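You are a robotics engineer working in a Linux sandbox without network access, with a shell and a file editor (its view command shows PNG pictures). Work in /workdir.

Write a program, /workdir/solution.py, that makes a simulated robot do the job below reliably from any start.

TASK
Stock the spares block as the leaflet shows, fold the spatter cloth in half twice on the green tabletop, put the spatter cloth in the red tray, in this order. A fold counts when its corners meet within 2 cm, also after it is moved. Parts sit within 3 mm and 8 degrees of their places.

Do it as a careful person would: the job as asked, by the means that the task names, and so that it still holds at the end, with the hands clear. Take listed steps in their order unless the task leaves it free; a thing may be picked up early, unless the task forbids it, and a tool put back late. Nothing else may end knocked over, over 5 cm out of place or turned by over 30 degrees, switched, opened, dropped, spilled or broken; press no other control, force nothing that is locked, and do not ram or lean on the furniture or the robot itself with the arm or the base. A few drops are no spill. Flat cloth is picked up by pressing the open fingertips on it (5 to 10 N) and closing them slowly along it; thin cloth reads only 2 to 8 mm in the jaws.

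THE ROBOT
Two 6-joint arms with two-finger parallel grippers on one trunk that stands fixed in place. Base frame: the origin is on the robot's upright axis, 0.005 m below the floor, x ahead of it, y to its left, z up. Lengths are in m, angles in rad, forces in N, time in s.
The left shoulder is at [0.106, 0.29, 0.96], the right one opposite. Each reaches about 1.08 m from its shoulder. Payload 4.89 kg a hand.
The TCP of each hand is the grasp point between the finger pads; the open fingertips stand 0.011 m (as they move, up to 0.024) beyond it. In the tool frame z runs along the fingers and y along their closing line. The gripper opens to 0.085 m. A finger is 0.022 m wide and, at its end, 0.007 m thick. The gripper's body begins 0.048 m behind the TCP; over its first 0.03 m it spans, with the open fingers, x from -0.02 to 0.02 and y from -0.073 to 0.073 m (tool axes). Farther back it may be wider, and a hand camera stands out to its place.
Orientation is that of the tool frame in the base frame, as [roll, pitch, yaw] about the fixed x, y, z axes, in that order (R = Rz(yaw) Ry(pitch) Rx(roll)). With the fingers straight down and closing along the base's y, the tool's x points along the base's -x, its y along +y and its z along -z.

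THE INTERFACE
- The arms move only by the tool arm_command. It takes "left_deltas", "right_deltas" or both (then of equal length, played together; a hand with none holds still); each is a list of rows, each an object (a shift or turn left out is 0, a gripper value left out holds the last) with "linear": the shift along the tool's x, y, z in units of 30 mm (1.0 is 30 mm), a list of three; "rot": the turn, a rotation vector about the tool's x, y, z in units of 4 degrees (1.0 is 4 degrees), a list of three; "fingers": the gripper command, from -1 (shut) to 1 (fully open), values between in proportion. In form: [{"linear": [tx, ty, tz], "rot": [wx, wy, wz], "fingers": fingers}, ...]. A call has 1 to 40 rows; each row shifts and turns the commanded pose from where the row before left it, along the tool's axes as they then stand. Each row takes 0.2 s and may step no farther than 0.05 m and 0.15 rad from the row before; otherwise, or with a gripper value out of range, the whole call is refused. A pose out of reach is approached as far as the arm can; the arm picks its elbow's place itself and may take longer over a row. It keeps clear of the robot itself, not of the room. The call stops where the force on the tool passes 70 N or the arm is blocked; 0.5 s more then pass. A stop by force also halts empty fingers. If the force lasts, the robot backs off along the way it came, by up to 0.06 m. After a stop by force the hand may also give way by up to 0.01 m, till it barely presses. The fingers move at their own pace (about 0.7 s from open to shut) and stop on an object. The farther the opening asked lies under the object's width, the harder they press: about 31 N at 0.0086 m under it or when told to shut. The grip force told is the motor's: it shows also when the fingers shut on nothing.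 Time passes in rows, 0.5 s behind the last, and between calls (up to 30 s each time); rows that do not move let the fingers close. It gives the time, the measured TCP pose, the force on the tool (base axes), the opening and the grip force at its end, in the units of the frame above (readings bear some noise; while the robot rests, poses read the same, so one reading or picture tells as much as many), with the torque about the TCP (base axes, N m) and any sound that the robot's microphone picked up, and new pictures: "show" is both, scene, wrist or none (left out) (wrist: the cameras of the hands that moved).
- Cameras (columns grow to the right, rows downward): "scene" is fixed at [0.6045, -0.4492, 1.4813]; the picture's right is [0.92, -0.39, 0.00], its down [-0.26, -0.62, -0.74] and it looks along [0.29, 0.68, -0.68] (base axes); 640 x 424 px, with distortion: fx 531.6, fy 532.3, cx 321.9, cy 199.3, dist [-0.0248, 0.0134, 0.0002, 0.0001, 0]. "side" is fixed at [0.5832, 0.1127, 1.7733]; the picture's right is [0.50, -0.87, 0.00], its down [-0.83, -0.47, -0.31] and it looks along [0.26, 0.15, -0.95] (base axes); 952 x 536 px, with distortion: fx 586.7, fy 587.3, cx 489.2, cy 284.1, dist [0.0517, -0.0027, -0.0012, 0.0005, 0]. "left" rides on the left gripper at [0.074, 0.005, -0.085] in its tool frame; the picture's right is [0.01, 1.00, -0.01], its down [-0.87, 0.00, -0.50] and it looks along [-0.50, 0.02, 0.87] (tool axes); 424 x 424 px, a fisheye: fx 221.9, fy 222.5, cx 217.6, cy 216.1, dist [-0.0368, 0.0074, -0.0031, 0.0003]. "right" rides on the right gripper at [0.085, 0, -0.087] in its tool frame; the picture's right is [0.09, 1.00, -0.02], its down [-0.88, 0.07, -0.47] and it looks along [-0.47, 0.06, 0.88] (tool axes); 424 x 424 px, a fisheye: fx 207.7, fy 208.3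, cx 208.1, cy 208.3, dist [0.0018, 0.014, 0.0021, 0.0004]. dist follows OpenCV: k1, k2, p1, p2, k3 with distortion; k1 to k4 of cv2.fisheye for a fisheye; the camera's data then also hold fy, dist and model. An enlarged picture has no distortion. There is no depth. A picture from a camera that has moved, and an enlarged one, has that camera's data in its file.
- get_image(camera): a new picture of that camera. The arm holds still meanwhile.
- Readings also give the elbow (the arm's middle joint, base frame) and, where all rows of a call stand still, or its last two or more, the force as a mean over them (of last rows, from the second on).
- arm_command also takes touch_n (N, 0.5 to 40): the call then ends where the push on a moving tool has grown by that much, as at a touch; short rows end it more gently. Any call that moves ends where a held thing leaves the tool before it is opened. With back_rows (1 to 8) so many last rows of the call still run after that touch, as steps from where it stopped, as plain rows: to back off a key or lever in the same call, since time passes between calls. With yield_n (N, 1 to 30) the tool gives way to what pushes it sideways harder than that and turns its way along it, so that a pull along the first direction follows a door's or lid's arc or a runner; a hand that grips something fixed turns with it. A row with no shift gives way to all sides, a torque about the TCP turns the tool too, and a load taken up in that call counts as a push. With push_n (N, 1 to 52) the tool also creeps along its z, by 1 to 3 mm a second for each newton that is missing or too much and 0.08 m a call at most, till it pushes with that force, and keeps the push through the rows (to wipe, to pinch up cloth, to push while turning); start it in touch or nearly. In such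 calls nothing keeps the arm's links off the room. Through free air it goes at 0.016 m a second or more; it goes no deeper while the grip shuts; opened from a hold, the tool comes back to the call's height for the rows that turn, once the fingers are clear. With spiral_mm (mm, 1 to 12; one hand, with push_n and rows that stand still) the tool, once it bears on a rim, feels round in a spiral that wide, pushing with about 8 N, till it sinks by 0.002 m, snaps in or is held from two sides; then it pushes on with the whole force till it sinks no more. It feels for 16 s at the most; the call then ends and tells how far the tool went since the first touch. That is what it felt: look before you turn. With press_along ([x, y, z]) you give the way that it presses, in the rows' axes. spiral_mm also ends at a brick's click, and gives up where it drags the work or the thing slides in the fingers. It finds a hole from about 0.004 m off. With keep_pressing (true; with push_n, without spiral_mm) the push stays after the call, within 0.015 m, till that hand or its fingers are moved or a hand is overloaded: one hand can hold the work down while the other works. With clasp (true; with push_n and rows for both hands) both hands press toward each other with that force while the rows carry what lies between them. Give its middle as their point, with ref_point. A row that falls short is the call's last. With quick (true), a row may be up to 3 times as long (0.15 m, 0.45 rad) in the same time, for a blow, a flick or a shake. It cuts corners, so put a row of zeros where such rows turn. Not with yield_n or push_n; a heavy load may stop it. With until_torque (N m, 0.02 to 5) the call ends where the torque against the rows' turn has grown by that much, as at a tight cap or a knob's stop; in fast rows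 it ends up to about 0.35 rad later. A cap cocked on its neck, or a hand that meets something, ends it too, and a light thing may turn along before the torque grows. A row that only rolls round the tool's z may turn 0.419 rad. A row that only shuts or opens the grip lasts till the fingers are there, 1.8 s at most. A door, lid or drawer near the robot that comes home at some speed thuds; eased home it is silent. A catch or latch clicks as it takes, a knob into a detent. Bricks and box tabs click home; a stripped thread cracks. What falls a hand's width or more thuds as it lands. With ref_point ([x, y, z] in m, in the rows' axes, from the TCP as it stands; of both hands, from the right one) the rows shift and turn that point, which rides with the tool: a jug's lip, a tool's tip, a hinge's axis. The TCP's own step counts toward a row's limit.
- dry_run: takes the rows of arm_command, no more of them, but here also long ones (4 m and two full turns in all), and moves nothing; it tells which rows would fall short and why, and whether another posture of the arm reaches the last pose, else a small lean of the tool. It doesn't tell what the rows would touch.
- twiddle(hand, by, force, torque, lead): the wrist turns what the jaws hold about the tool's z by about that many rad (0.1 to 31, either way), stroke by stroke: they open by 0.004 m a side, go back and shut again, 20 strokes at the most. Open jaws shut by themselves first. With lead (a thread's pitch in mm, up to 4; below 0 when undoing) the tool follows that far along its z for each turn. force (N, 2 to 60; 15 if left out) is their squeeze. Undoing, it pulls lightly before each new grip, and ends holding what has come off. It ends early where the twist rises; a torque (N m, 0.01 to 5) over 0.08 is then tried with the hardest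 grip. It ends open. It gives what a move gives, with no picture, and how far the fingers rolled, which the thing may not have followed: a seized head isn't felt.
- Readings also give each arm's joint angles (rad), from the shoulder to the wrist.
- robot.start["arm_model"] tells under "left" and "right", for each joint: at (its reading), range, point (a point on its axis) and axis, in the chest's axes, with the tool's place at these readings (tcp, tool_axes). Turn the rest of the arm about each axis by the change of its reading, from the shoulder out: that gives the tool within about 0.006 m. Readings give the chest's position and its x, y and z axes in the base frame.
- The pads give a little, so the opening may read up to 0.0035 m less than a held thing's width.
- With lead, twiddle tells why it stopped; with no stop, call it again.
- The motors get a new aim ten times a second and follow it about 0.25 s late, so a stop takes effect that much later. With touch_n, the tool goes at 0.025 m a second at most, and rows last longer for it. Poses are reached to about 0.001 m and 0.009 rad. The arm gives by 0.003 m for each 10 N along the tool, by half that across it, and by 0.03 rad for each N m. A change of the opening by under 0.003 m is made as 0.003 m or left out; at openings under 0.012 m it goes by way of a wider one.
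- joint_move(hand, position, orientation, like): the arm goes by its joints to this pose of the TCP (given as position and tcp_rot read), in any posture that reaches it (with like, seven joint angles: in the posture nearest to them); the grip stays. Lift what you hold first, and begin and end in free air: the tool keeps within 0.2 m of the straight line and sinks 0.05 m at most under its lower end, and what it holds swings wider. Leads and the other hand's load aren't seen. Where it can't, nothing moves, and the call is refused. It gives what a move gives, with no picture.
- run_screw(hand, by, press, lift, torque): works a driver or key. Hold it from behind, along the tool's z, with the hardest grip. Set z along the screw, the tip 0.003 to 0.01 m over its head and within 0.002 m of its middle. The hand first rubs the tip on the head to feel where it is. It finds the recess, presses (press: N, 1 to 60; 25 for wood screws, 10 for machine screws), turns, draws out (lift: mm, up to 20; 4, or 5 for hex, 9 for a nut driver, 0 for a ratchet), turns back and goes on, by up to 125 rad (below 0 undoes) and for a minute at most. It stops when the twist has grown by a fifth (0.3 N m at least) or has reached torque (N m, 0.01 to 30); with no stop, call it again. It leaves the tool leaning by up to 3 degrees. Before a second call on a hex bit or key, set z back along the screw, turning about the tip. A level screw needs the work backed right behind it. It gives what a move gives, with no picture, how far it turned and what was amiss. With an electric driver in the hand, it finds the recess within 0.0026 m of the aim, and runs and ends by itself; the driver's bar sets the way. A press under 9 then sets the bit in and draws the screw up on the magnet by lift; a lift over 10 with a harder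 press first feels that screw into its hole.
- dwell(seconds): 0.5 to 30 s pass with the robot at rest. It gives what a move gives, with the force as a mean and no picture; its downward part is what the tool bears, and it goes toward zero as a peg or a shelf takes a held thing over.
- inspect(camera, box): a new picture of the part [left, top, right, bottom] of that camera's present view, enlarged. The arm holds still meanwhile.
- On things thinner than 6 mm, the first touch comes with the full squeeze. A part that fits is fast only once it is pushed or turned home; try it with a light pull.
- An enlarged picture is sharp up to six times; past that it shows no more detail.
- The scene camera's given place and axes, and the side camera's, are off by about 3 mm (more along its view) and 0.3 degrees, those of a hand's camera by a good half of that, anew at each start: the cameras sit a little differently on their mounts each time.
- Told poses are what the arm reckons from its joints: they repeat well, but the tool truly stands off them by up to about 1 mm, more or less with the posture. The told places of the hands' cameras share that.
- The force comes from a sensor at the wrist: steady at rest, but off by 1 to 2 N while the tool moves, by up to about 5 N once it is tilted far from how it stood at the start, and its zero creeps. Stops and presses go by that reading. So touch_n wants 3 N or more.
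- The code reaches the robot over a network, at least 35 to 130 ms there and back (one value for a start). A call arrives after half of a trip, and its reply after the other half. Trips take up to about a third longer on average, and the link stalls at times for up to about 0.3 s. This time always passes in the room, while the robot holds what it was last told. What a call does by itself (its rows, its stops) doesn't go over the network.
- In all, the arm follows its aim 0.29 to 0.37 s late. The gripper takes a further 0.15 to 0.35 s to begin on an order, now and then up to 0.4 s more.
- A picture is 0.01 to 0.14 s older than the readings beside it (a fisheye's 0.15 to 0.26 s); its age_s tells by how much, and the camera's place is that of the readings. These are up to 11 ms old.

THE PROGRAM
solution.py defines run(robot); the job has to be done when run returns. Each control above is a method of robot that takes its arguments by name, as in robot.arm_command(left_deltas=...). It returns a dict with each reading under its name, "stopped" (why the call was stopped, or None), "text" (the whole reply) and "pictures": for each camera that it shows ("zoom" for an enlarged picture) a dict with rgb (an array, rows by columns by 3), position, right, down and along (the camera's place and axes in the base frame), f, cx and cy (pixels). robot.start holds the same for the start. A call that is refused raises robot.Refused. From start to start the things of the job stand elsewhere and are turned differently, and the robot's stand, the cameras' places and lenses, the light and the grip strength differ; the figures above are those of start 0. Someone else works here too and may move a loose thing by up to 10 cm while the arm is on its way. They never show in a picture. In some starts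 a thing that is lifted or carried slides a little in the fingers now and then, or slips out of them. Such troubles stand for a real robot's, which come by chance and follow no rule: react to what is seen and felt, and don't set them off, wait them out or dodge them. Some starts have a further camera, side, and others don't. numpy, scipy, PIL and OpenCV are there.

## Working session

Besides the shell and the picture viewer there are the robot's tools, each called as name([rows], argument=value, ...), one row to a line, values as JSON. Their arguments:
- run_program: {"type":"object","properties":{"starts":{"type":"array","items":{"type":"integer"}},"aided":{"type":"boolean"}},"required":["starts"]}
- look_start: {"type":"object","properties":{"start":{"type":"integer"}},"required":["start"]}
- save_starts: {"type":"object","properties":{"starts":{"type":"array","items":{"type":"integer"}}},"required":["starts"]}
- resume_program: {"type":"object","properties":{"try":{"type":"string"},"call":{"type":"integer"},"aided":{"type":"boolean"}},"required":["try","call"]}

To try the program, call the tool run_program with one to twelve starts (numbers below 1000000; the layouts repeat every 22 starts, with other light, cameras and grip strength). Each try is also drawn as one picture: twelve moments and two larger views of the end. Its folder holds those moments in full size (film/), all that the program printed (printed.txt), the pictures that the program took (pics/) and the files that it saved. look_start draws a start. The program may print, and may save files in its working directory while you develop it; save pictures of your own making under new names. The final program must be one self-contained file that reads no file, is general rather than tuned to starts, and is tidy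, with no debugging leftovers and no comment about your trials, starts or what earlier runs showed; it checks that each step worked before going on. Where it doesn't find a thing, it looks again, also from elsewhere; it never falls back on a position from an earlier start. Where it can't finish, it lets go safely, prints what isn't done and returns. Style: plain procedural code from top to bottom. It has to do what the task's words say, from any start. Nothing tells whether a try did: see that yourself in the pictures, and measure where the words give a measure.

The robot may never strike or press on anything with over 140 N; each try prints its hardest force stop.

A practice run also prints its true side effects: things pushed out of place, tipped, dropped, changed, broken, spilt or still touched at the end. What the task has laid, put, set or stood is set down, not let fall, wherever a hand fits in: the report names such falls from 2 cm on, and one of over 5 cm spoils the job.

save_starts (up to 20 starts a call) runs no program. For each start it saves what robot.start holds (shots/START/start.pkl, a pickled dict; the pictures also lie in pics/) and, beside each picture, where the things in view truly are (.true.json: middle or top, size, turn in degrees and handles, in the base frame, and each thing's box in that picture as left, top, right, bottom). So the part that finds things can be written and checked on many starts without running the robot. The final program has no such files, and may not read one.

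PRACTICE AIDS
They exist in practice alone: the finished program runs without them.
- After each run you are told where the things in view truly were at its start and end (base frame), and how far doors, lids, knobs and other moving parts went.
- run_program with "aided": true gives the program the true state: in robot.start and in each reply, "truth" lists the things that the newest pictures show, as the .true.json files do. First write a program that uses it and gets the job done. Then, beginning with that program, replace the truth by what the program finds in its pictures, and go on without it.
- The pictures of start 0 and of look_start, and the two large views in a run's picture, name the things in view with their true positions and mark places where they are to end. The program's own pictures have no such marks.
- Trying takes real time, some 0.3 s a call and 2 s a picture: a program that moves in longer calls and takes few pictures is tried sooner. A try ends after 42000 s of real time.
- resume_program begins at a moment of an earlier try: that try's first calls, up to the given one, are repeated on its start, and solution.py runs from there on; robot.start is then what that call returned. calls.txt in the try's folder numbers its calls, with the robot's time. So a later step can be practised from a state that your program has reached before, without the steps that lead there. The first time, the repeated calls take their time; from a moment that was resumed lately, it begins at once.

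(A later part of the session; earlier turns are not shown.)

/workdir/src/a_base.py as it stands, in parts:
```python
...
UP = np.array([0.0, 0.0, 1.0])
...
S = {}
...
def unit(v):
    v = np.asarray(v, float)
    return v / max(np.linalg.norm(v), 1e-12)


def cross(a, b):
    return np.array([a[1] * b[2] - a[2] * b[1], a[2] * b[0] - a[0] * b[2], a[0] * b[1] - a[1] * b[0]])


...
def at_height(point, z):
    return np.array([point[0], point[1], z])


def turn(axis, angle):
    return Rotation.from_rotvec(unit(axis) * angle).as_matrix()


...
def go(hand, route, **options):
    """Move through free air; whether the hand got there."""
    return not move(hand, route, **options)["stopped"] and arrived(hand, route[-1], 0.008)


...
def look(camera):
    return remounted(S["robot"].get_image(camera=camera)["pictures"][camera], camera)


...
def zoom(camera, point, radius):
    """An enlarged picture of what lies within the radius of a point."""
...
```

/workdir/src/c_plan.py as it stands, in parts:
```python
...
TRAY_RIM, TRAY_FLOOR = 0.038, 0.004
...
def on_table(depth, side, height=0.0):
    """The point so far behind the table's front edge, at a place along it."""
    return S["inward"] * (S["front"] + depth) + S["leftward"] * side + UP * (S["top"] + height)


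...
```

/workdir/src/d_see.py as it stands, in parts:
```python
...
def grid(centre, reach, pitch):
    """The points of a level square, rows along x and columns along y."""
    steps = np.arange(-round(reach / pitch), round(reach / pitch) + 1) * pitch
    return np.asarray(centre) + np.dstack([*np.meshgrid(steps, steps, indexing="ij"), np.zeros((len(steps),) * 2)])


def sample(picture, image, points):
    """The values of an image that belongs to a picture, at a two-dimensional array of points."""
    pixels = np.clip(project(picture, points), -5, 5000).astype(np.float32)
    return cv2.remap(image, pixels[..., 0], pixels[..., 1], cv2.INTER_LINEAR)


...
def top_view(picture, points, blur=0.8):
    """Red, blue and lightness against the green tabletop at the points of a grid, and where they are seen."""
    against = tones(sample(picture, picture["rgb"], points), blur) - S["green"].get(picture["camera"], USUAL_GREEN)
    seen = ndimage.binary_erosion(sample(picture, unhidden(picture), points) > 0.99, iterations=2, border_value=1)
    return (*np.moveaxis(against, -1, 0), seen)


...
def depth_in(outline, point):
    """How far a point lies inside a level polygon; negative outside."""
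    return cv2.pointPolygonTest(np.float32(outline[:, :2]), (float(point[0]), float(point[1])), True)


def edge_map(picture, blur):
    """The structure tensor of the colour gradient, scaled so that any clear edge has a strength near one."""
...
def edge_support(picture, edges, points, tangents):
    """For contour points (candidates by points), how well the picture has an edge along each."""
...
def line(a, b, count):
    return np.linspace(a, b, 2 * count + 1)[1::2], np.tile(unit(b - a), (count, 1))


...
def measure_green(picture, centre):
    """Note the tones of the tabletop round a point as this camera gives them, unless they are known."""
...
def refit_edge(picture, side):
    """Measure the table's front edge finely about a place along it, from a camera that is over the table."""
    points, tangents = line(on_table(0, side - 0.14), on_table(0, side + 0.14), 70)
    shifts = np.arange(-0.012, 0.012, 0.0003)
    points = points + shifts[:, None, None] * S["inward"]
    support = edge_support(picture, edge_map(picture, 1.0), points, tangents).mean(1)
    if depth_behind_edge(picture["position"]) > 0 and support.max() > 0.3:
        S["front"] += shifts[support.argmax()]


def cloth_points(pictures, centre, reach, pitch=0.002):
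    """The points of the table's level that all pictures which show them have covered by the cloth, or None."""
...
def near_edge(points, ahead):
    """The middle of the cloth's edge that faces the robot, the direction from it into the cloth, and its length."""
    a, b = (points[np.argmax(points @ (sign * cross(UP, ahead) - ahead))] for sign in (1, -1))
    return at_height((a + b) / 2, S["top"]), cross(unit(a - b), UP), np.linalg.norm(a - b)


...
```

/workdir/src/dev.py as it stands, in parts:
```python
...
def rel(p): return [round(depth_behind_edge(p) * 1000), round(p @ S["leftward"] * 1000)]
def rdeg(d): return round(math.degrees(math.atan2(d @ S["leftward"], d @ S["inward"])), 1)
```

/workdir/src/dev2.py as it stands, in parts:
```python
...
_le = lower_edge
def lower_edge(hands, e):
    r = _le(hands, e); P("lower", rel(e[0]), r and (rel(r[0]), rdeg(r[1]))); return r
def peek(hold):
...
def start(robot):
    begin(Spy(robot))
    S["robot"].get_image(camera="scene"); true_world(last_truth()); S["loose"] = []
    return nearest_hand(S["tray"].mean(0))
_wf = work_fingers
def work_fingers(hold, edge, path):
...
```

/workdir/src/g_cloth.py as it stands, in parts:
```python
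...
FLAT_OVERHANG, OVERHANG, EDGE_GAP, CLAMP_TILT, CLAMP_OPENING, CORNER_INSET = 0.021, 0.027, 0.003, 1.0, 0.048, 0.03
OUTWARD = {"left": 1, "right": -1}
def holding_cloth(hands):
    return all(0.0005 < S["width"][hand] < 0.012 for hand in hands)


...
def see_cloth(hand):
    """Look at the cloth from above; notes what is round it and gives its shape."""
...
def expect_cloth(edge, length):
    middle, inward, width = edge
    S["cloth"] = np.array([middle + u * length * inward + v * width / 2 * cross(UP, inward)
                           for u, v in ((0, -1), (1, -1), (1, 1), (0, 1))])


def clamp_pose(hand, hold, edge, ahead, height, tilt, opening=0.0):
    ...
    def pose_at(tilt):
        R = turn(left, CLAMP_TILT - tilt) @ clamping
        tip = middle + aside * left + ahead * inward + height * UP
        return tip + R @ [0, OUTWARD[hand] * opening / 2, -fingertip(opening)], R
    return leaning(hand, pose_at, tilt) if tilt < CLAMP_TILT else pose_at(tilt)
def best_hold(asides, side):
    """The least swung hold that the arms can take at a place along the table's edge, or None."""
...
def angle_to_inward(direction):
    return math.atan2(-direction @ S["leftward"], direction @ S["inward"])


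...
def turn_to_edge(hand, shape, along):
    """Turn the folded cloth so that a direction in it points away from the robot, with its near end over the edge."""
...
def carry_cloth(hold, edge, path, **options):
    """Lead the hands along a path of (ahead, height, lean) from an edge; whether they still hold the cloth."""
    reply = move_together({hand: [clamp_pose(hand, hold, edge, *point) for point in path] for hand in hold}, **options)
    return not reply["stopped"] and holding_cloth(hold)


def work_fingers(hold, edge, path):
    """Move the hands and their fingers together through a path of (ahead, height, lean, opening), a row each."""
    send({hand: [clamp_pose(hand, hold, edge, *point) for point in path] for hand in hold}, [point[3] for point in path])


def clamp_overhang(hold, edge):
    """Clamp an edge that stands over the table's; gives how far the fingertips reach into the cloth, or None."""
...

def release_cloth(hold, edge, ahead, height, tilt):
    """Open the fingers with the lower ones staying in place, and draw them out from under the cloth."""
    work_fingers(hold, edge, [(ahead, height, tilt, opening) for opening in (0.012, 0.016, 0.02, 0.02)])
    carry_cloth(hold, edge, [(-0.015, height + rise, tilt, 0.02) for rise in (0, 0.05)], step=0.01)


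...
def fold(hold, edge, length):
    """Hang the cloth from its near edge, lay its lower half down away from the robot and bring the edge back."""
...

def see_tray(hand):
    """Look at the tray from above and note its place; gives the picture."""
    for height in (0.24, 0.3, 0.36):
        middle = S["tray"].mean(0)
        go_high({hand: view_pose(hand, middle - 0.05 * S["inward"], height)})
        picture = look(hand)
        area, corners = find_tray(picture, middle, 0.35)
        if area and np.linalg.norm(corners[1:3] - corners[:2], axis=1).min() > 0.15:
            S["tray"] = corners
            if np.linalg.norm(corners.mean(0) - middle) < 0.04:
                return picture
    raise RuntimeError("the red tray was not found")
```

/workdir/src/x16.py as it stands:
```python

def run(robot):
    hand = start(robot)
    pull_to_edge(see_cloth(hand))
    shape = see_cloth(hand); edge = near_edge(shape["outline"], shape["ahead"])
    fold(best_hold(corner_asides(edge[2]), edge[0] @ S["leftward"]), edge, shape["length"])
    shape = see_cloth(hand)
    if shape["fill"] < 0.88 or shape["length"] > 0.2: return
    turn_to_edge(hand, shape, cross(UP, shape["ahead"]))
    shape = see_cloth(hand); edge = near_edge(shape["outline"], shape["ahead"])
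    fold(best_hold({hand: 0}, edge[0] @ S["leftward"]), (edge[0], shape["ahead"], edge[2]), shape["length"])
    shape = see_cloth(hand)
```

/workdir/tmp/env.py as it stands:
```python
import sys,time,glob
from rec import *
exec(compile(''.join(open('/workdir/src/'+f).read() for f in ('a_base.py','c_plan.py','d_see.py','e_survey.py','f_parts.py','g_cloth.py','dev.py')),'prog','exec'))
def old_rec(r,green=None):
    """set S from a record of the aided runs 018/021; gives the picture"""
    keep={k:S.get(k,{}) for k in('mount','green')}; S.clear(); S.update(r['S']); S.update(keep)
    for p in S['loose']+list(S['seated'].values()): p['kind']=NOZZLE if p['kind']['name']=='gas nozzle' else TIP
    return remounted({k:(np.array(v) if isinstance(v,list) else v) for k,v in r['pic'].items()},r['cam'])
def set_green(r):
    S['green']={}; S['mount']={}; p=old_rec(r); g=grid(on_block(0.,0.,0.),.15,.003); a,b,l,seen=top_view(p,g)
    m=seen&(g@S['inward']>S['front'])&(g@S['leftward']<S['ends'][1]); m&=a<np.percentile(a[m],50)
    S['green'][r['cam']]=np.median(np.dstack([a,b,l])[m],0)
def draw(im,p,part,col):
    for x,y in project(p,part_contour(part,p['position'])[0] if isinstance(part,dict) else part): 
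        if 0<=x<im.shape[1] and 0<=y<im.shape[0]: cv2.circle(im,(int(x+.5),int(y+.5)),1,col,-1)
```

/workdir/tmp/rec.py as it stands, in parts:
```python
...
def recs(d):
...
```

View /workdir/tmp/m.png

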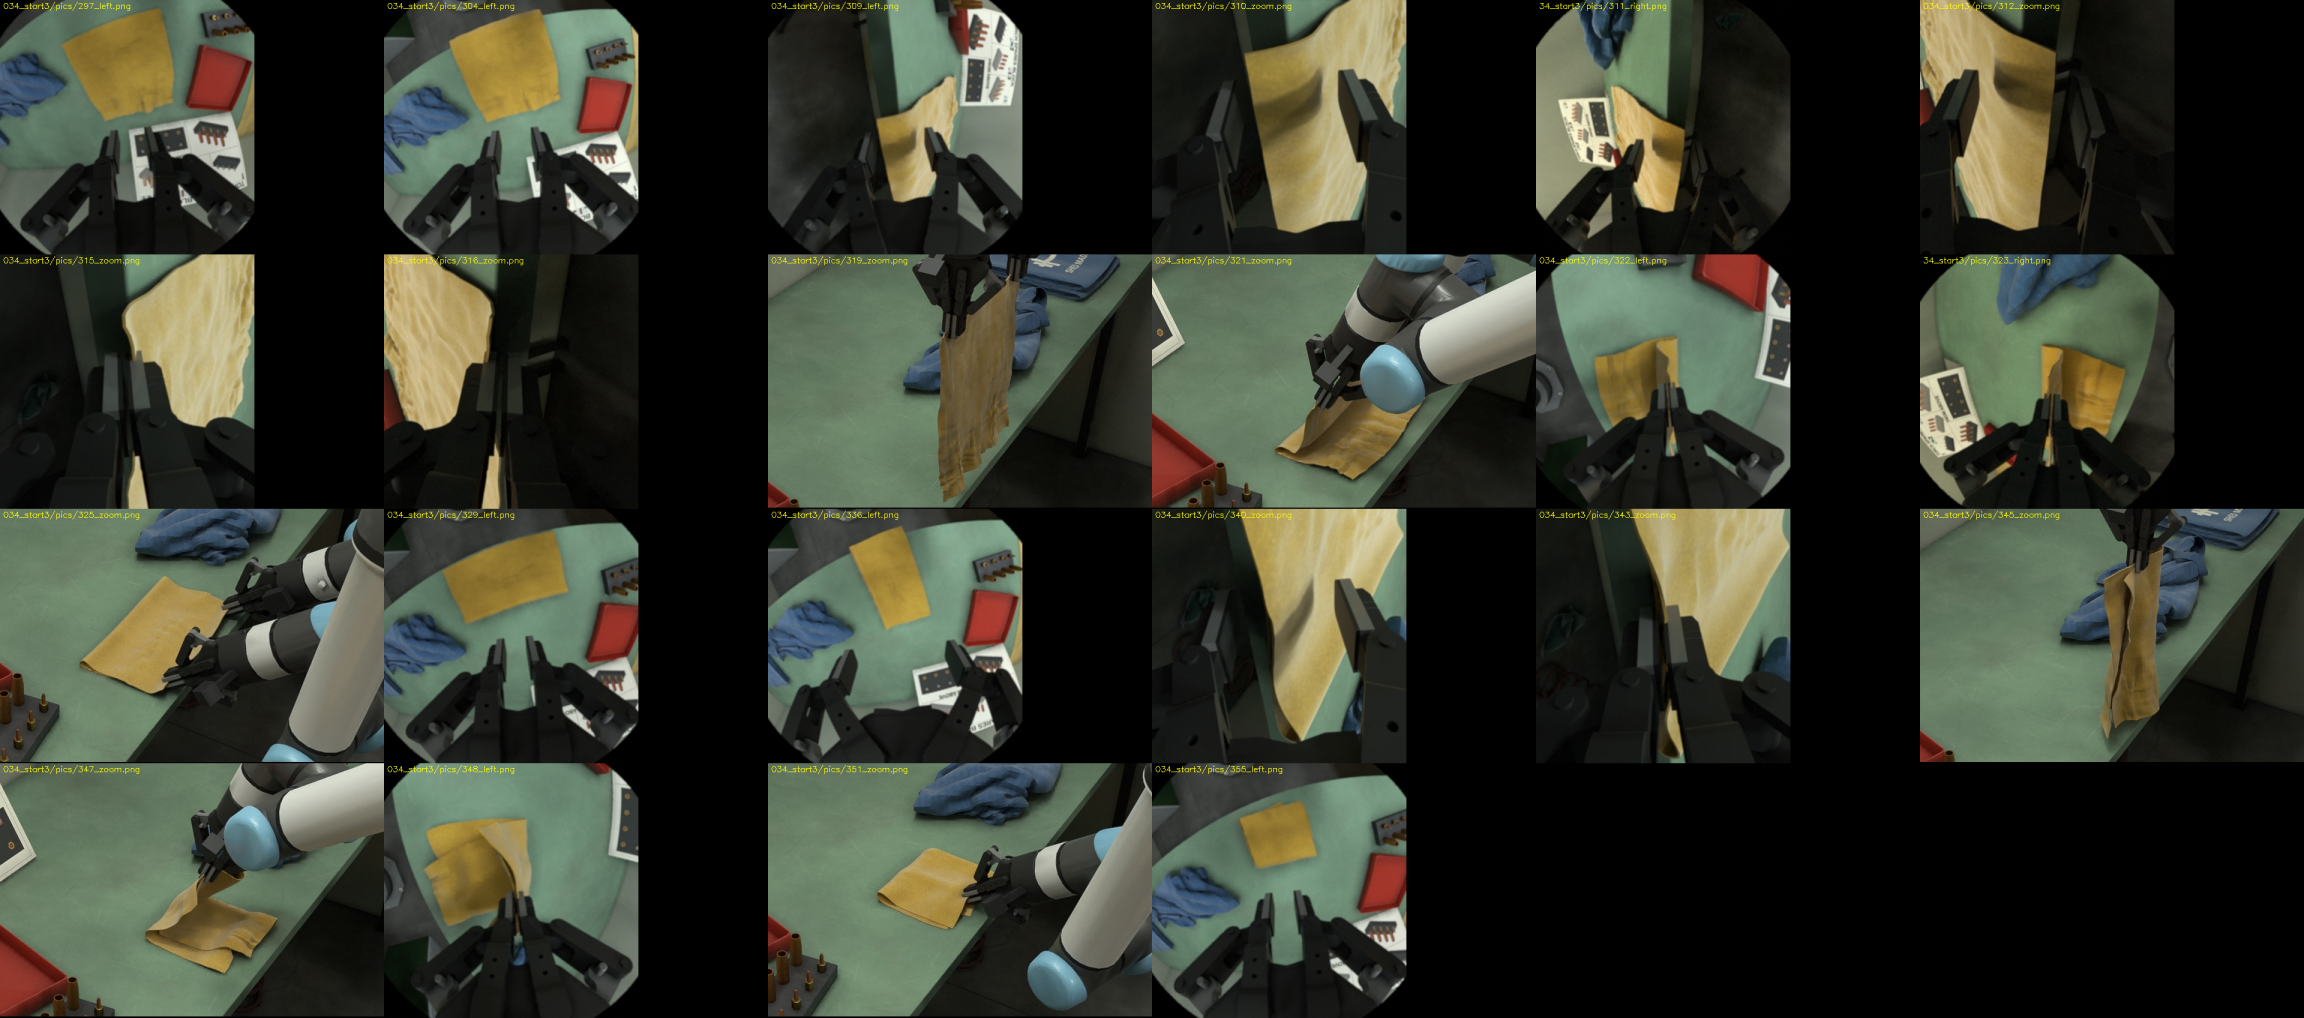

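```bash
cd /workdir/tmp; cat rec.py; cat > r3.py <<'E'
exec(open('/workdir/tmp/env.py').read())
R = recs(sys.argv[1]); ims=[]; pics=[]
for r in R:
    if "see_cloth" in r["tags"] or "lower_edge" in r["tags"]:
        S["green"]=r["S"]["green"]; S["mount"]=r["S"]["mount"]; p=old_rec(r); print(r["n"], r["tags"][:3], round(S["front"],4))
        if "lower_edge" in r["tags"]:
            c=on_table(0.03, S["pose"]["left"][0]@S["leftward"]-0.1); measure_green(p,c)
            g=grid(c,0.22,0.002); im=sample(p,p["rgb"],g).copy(); seen=top_view(p,g)[3]; im[~seen]//=3; ims.append(im); pics.append(p)
            if len(pics)==2:
                pts=cloth_points(pics,c,0.22); m=np.zeros_like(im); ij=np.rint((pts-g[0,0])[:,:2]/0.002).astype(int); m[ij[:,0],ij[:,1]]=255; ims.append(m)
                e=near_edge(pts,S["inward"]); print(rel(e[0]),rdeg(e[1]),e[2])
cv2.imwrite("m.png",cv2.resize(np.hstack(ims)[...,::-1],None,fx=2,fy=2))
E
python r3.py /workdir/runs/034_start3
```

```text
import pickle, cv2, numpy as np, glob
def recs(d):
    out=[]
    with open(d+'/rec.pkl','rb') as f:
        while True:
            try: r=pickle.load(f)
            except EOFError: break
            r['pic']['rgb']=cv2.imdecode(np.frombuffer(r['png'],np.uint8),1); r['run']=d.split('/')[-1]
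            T=r['truth']; r['truth']=(T['things'] if isinstance(T,dict) else T) or []
            out.append(r)
    return out
def sheet(ims,cols,out='/workdir/tmp/m.png',labels=None,scale=1):
    h=max(i.shape[0] for i in ims); w=max(i.shape[1] for i in ims); rows=-(-len(ims)//cols)
    M=np.zeros((rows*h,cols*w,3),np.uint8)
    for k,i in enumerate(ims):
        if i.ndim==2: i=np.dstack([i]*3)
        i=np.ascontiguousarray(np.clip(i,0,255).astype(np.uint8)[:,:,::-1])
        if labels: cv2.putText(i,str(labels[k]),(3,int(12/scale)),0,0.4/scale,(0,255,255),max(1,int(1/scale)))
        M[k//cols*h:k//cols*h+i.shape[0],k%cols*w:k%cols*w+i.shape[1]]=i
    if scale!=1: M=cv2.resize(M,None,fx=scale,fy=scale,interpolation=cv2.INTER_AREA)
    cv2.imwrite(out,M)
3 ['look', 'see_cloth', 'g'] 0.6175
10 ['look', 'see_cloth', 'g'] 0.6175
27 ['look', 'lower_edge', 'lower_edge'] 0.6064
28 ['look', 'lower_edge', 'lower_edge'] 0.6064
[44, 40] 1.7 0.08022468448052632
34 ['look', 'see_cloth', 'g'] 0.6064
40 ['look', 'see_cloth', 'g'] 0.6184
52 ['look', 'lower_edge', 'lower_edge'] 0.6184
58 ['look', 'see_cloth', 'g'] 0.6184
```

View /workdir/tmp/m.png

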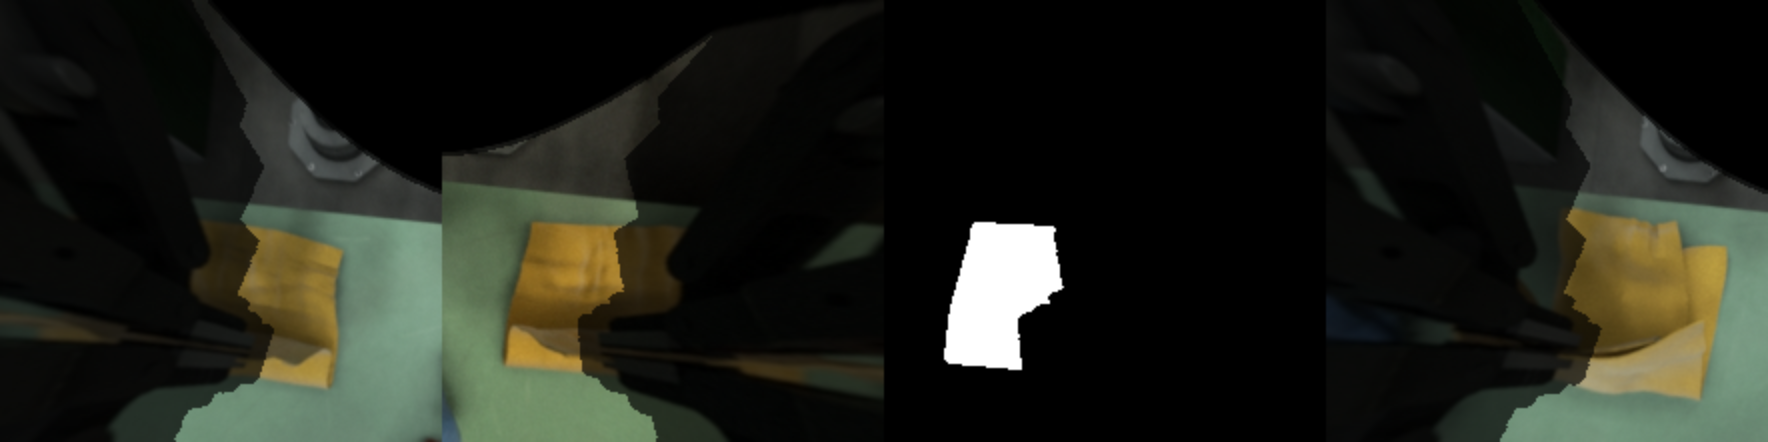

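```bash
cd /workdir && python - <<'E'
def rep(a,b):
    global s
    assert a in s, a
    s=s.replace(a,b)
p='src/d_see.py'; s=open(p).read()
rep('''    points, tangents = line(on_table(0, side - 0.14), on_table(0, side + 0.14), 70)
    shifts = np.arange(-0.012, 0.012, 0.0003)
    points = points + shifts[:, None, None] * S["inward"]
    support = edge_support(picture, edge_map(picture, 1.0), points, tangents).mean(1)
''','''    points, tangents = line(on_table(0, side - 0.24), on_table(0, side + 0.24), 120)
    bare = [depth_in(S["cloth"], point) < -0.02 for point in points]
    shifts = np.arange(-0.012, 0.012, 0.0003)
    points = points + shifts[:, None, None] * S["inward"]
    support = edge_support(picture, edge_map(picture, 1.0), points, tangents) @ bare / max(sum(bare), 40)
''')
open(p,'w').write(s)
p='src/g_cloth.py'; s=open(p).read()
rep("OUTWARD[hand] * opening / 2, -fingertip","math.copysign(opening / 2, R[2, 1]), -fingertip")
rep("0.0005 < S","0.001 < S")
a=s.index("def release_cloth"); b=s.index("def see_tray")
s=s[:a]+'''def lay_edge(hold, edge, bite, way, level):
    """Lower the held edge onto an edge of cloth that lies ahead of it (way 1) or before it (way -1), and let go."""
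    path = [(way * (bite + ahead), level + height, way * tilt)
            for ahead, height, tilt in ((0.03, 0.06, 0.4), (0.008, 0.025, 0.6), (0.003, 0.006, 0.6))]
    held = carry_cloth(hold, edge, path, step=0.012)
    work_fingers(hold, edge, [(*path[-1], opening) for opening in (0.014, 0.018, 0.022, 0.022)])
    carry_cloth(hold, edge, [(-0.012 * way, level + height, 0.6 * way, 0.022) for height in (0.02, 0.07)], step=0.01)
    return held


def lower_edge(hands, expected, way):
    """The end of the cloth that lies on the table, by the corner that each hand's camera sees of it."""
    middle, inward, width = expected
    left, shifts = cross(UP, inward), []
    for hand in hands:
        corner = middle + OUTWARD[hand] * width / 2 * left
        points = cloth_points([look(hand)], corner, 0.09, 0.001)
        if points is not None:
            shift = at_height(points[np.argmax(points @ (OUTWARD[hand] * left - way * inward))] - corner, 0)
            shifts += [shift] * int(np.linalg.norm(shift) < 0.06)
    if not shifts:
        return expected
    return middle + np.mean(shifts, 0), cross(unit(width * left + shifts[0] - shifts[-1]), UP), width


def fold_first(hold, edge, length):
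    """Hang the cloth from its near corners, lay its lower half down away from the robot and bring the corners back."""
    bite = clamp_overhang(hold, edge)
    if bite is None:
        return
    hang = length - bite
    laid = (on_table(0.03, edge[0] @ S["leftward"]), S["inward"], edge[2])
    held = (carry_cloth(hold, laid, [(-0.03, 0.04, CLAMP_TILT), (0.05, 0.16, 0.5), (0.05, hang + 0.015, 0.1),
                                     (0, hang + 0.015, 0)], step=0.02)
            and carry_cloth(hold, laid, [(0, hang - 0.005, 0), (0.035, hang - 0.045, 0), (0.15, 0.115, 0.1),
                                         (0.09, 0.1, 0.3)], step=0.012))
    laid = lower_edge(hold, laid, 1) if held else laid
    lay_edge(hold, laid, bite, 1, 0.004)
    expect_cloth(laid, length / 2)


def fold_second(hold, edge, length):
    """Draw the strip toward the robot by its near end and turn that end over onto the far one."""
    bite = clamp_overhang(hold, edge)
    if bite is None:
        return
    crease, radius = (on_table(0.02, edge[0] @ S["leftward"]), S["inward"], edge[2]), length / 2 - bite
    arc = [(-radius * math.cos(angle), radius * math.sin(angle), min(1.4 - angle, CLAMP_TILT)) for angle in np.linspace(0.2, 1.7, 7)]
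    laid = (crease[0] + length / 2 * crease[1], *crease[1:])
    if carry_cloth(hold, crease, [(-0.03, 0.01, CLAMP_TILT)] + arc, step=0.012):
        laid = lower_edge(hold, laid, -1)
    lay_edge(hold, laid, bite, -1, 0.008)
    expect_cloth(laid, -length / 2)


'''+s[b:]
open(p,'w').write(s)
p='src/dev2.py'; s=open(p).read()
rep('''def lower_edge(hands, e):
    r = _le(hands, e);''','''def lower_edge(hands, e, way):
    r = _le(hands, e, way);''')
s=s[:s.index("_wf = work")]
open(p,'w').write(s)
p='src/x16.py'; s=open(p).read()
rep("fold(best_hold(corner","fold_first(best_hold(corner"); rep("fold(best_hold({hand","fold_second(best_hold({hand"); rep('shape, cross(UP, shape["ahead"]))','shape, OUTWARD[hand] * cross(UP, shape["ahead"]))')
s+='    zoom(hand, shape["centre"], 0.12)\n'
open(p,'w').write(s)
E
./mk dev2 x16
```

```text
(no output)
```

resume_program(try="023_start3", call=251, aided=true)

```text
start 3: the program ran to its end; ended at 579 s after 50 calls; force stops 0; side effects: none; picture: runs/035_start3/film.png
truly, at the start (base frame, m): spares block middle [0.808, 0.37, 0.766], turned -88.0 degrees; gas nozzle middle [0.734, 0.411, 0.769], turned -30.0 degrees; contact tip middle [0.747, 0.266, 0.75], turned 69.0 degrees; gas nozzle middle [0.728, 0.49, 0.769], turned -54.0 degrees; contact tip middle [0.697, 0.226, 0.75], turned 79.0 degrees; gas nozzle middle [0.744, 0.35, 0.769], turned -34.0 degrees; contact tip middle [0.792, 0.183, 0.75], turned 87.0 degrees; gas nozzle middle [0.682, 0.306, 0.769], turned -128.0 degrees; contact tip middle [0.913, 0.191, 0.75], turned 83.0 degrees; spatter cloth middle [0.88, 0.034, 0.745], its own corners [[0.741, 0.181, 0.745], [0.726, -0.097, 0.746], [1.019, -0.097, 0.745], [1.028, 0.147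, 0.745]], 97% lying open; green tabletop top [0.934, -0.369, 0.744], turned -96.0 degrees; red tray top [0.994, 0.322, 0.748], turned -112.0 degrees; water bottle middle [0.57, 0.681, 0.88], turned 150.0 degrees; blue work t-shirt middle [0.749, -0.38, 0.766], its own corners (two of the hem, then the upper outer ends) [[0.843, -0.191, 0.745], [0.752, -0.323, 0.745], [0.86, -0.426, 0.756], [0.837, -0.263, 0.76]], the middle of its top edge [0.747, -0.543, 0.785], 23% lying open
truly, at the end (base frame, m): spares block middle [0.808, 0.37, 0.766], turned -88.0 degrees; gas nozzle middle [0.828, 0.351, 0.791], turned 45.0 degrees; contact tip middle [0.79, 0.31, 0.777], turned 154.0 degrees; gas nozzle middle [0.827, 0.391, 0.791], turned -24.0 degrees; contact tip middle [0.786, 0.429, 0.777], turned 121.0 degrees; gas nozzle middle [0.83, 0.311, 0.791], turned -33.0 degrees; contact tip middle [0.787, 0.389, 0.777], turned 148.0 degrees; gas nozzle middle [0.826, 0.43, 0.791], turned 23.0 degrees; contact tip middle [0.789, 0.35, 0.777], turned 61.0 degrees; spatter cloth middle [0.712, 0.049, 0.749], its own corners [[0.786, 0.111, 0.747], [0.792, 0.095, 0.747], [0.786, 0.097, 0.75], [0.776, 0.108, 0.745]], 27% lying open; green tabletop top [0.934, -0.369, 0.744], turned -96.0 degrees; red tray top [0.994, 0.322, 0.748], turned -112.0 degrees; red tray middle [0.994, 0.322, 0.761], turned -112.0 degrees
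```

```bash
cd /workdir && N=30 W=260 ./show 1 5 0.6
```

```text
3 475 see_cloth (left) -> [260, 126]@2.7 310x282 f0.95 TRUE [[100,260,1],[114,-19,2],[404,11,1],[389,255,1]] top 25 open 0.97 w 25.1 85.1 g 0 0
10 497 see_cloth (left) -> [131, 121]@0.2 302x284 f0.96 TRUE [[-18,260,-9],[-15,-19,-4],[275,-1,1],[267,254,1]] top 13 open 0.97 w 30.0 30.0 g 0 0
15 clamp ((0.1078,0),(-0.1078,0)) [-16, 121] -0.2 0.2756 -> 0.0133 TRUE [[-18,260,11],[-15,-18,10],[274,-1,1],[265,254,1]] top 12 open 0.96 w 2.0 1.7 g 28 28
  peek TRUE [[35,259,321],[31,-19,317],[6,1,25],[16,250,32]] top 322 open 0.09 w 2.0 1.7 g 28 28
  peek TRUE [[119,259,118],[117,-18,112],[27,-4,6],[36,261,1]] top 118 open 0.54 w 2.0 1.7 g 28 27
lower [30, 121] ([30, 133], -2.1)
  peek TRUE [[42,271,25],[38,-4,27],[27,-4,2],[35,261,1]] top 27 open 0.5 w 2.0 1.7 g 28 28
28 533 see_cloth (left) -> [93, 128]@-0.6 151x287 f0.96 TRUE [[30,272,3],[18,-5,4],[30,-5,2],[34,261,1]] top 12 open 0.51 w 22.1 22.1 g 0 0
34 550 see_cloth (left) -> [119, 126]@0.9 285x154 f0.95 TRUE [[261,196,3],[-17,198,2],[-16,186,0],[251,191,1]] top 13 open 0.5 w 85.1 22.1 g 0 0
39 clamp ((0,0)) [-18, 124] 0.9 0.1487 -> 0.0149 TRUE [[261,196,3],[-16,197,5],[-17,185,5],[251,191,1]] top 13 open 0.5 w 2.3 22.1 g 28 0
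  peek TRUE [[156,192,3],[90,154,112],[71,169,126],[146,188,1]] top 143 open 0.26 w 2.3 22.1 g 28 0
lower [163, 124] ([155, 117], -0.0)
  peek TRUE [[156,193,3],[164,174,5],[155,177,20],[146,189,1]] top 29 open 0.26 w 2.3 22.1 g 28 0
48 579 see_cloth (left) -> [86, 120]@-3.1 146x156 f0.98 TRUE [[156,193,3],[163,177,3],[157,179,6],[146,189,1]] top 19 open 0.27 w 22.4 22.1 g 0 0
```

View /workdir/tmp/m.png

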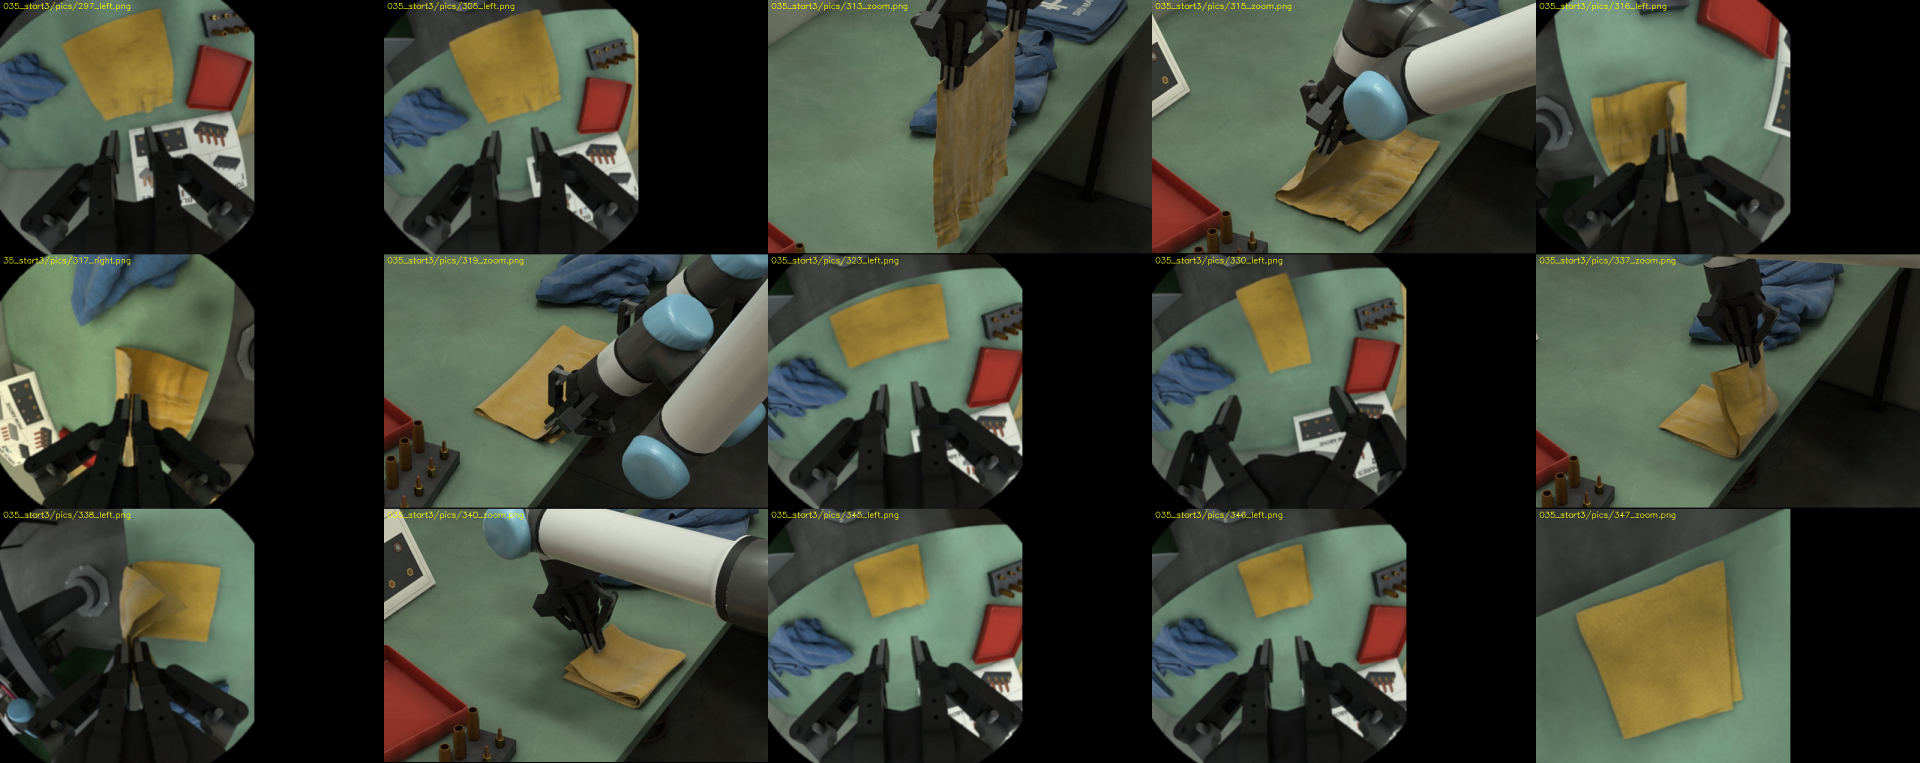

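```bash
cd /workdir && cat >> src/g_cloth.py <<'E'


def carry_to_tray(hand, shape, along):
    """Hang the folded cloth from its open corner, set the opposite one into the tray's far corner and lay it down."""
    length = np.ptp(shape["outline"] @ along)
    edge = (shape["centre"] + ((shape["outline"] - shape["centre"]) @ along).min() * along, along, 0)
    hold = best_hold({hand: 0}, edge[0] @ S["leftward"])
    bite = clamp_overhang(hold, edge)
    if bite is None:
        return
    hang, middle = length - bite, at_height(S["tray"].mean(0), S["top"] + TRAY_FLOOR)
    way = max(map(unit, S["tray"] - S["tray"].mean(0)), key=lambda way: way @ (middle - S["arm"][hand]["shoulder"]))
    laid = (middle - length / 2 * way, turn(UP, angle_to_inward(along)) @ way, 0)
    carry_cloth(hold, edge, [(bite + 0.005, 0.04, CLAMP_TILT), (0.1, hang, 0.5), (0.1, hang + 0.1, 0.2)], step=0.02)
    carry_cloth(hold, laid, [(length - 0.025, hang + 0.1, 0.2), (length - 0.02, hang + 0.02, 0.2)], step=0.02)
    carry_cloth(hold, laid, [(length - 0.005 - hang * math.sin(angle), hang * math.cos(angle) - 0.005, 0.3)
                             for angle in (0.1, 0.4, 0.7, 1.0)], step=0.012)
    lay_edge(hold, laid, bite, 1, 0.003)
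E
cat > src/x17.py <<'E'

def run(robot):
    global OVERHANG
    OVERHANG = 0.036
    hand = start(robot)
    shape = see_cloth(hand)
    diag = lambda shape, d: max((unit(a * shape["length"] * shape["ahead"] + b * shape["width"] * cross(UP, shape["ahead"])) for a in (1, -1) for b in (1, -1)), key=lambda v: v @ d)
    turn_to_edge(hand, shape, diag(shape, -S["inward"] - OUTWARD[hand] * S["leftward"]))
    see_tray(hand)
    shape = see_cloth(hand)
    carry_to_tray(hand, shape, diag(shape, S["inward"]))
    see_tray(hand); zoom(hand, S["tray"].mean(0), 0.13)
E
./mk dev2 x17
```

```text
(no output)
```

resume_program(try="035_start3", call=299, aided=true)

```text
start 3: the program crashed; ended at 640 s after 33 calls; force stops 0; side effects: none; picture: runs/036_start3/film.png
truly, at the start (base frame, m): spares block middle [0.808, 0.37, 0.766], turned -88.0 degrees; gas nozzle middle [0.734, 0.411, 0.769], turned -30.0 degrees; contact tip middle [0.747, 0.266, 0.75], turned 69.0 degrees; gas nozzle middle [0.728, 0.49, 0.769], turned -54.0 degrees; contact tip middle [0.697, 0.226, 0.75], turned 79.0 degrees; gas nozzle middle [0.744, 0.35, 0.769], turned -34.0 degrees; contact tip middle [0.792, 0.183, 0.75], turned 87.0 degrees; gas nozzle middle [0.682, 0.306, 0.769], turned -128.0 degrees; contact tip middle [0.913, 0.191, 0.75], turned 83.0 degrees; spatter cloth middle [0.88, 0.034, 0.745], its own corners [[0.741, 0.181, 0.745], [0.726, -0.097, 0.746], [1.019, -0.097, 0.745], [1.028, 0.147, 0.745]], 97% lying open; green tabletop top [0.934, -0.369, 0.744], turned -96.0 degrees; red tray top [0.994, 0.322, 0.748], turned -112.0 degrees; water bottle middle [0.57, 0.681, 0.88], turned 150.0 degrees; blue work t-shirt middle [0.749, -0.38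, 0.766], its own corners (two of the hem, then the upper outer ends) [[0.843, -0.191, 0.745], [0.752, -0.323, 0.745], [0.86, -0.426, 0.756], [0.837, -0.263, 0.76]], the middle of its top edge [0.747, -0.543, 0.785], 23% lying open
truly, at the end (base frame, m): spares block middle [0.808, 0.37, 0.766], turned -88.0 degrees; gas nozzle middle [0.828, 0.351, 0.791], turned 45.0 degrees; contact tip middle [0.79, 0.31, 0.777], turned 154.0 degrees; gas nozzle middle [0.827, 0.391, 0.791], turned -24.0 degrees; contact tip middle [0.786, 0.429, 0.777], turned 121.0 degrees; gas nozzle middle [0.83, 0.311, 0.791], turned -33.0 degrees; contact tip middle [0.787, 0.389, 0.777], turned 148.0 degrees; gas nozzle middle [0.826, 0.43, 0.791], turned 23.0 degrees; contact tip middle [0.789, 0.35, 0.777], turned 61.0 degrees; spatter cloth middle [0.96, 0.311, 0.754], its own corners [[0.88, 0.283, 0.749], [0.885, 0.296, 0.759], [0.893, 0.294, 0.763], [0.893, 0.285, 0.749]], 26% lying open; green tabletop top [0.934, -0.369, 0.744], turned -96.0 degrees; red tray top [0.994, 0.322, 0.748], turned -112.0 degrees; red tray middle [0.994, 0.322, 0.761], turned -112.0 degrees
Traceback (most recent call last):
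  File "solution.py", line 1710, in run
    see_tray(hand); zoom(hand, S["tray"].mean(0), 0.13)
    ~~~~~~~~^^^^^^
  File "solution.py", line 1656, in g
    r = f(*a, **k)
  File "solution.py", line 1564, in see_tray
    raise RuntimeError("the red tray was not found")
RuntimeError: the red tray was not found
```

```bash
cd /workdir && N=30 W=260 ./show 1 5 0.75
```

```text
2 0 see_cloth (left) -> [87, 120]@-3.3 146x155 f0.98 TRUE [[155,193,3],[163,177,3],[157,179,6],[146,189,1]] top 19 open 0.27 w 22.4 22.1 g 0 0
9 599 see_tray (left) -> {} TRUE [[-35,114,-6],[-31,128,-3],[-26,123,1],[-25,110,-6]] top 18 open 0.27 w 85.1 22.1 g 0 0
11 602 see_cloth (left) -> [63, 114]@41.3 155x149 f0.96 TRUE [[-34,114,-6],[-30,128,-3],[-26,123,1],[-24,110,-6]] top 18 open 0.27 w 85.1 22.1 g 0 0
16 clamp ((0,0)) [-34, 118] -2.5 0 -> 0.0306 TRUE [[-31,115,23],[-30,127,24],[-28,122,23],[-24,110,18]] top 24 open 0.26 w 5.0 22.1 g 28 0
  peek TRUE [[58,111,296],[60,124,294],[61,119,292],[58,107,288]] top 296 open 0.09 w 4.3 22.1 g 28 0
  peek TRUE [[389,454,219],[384,467,218],[388,463,217],[394,452,212]] top 219 open 0.11 w 4.3 22.1 g 28 0
  peek TRUE [[289,396,120],[283,408,119],[288,404,117],[293,392,113]] top 120 open 0.18 w 4.3 22.1 g 28 0
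  peek TRUE [[266,382,42],[260,395,42],[265,391,40],[271,380,35]] top 44 open 0.23 w 4.3 22.1 g 28 0
```

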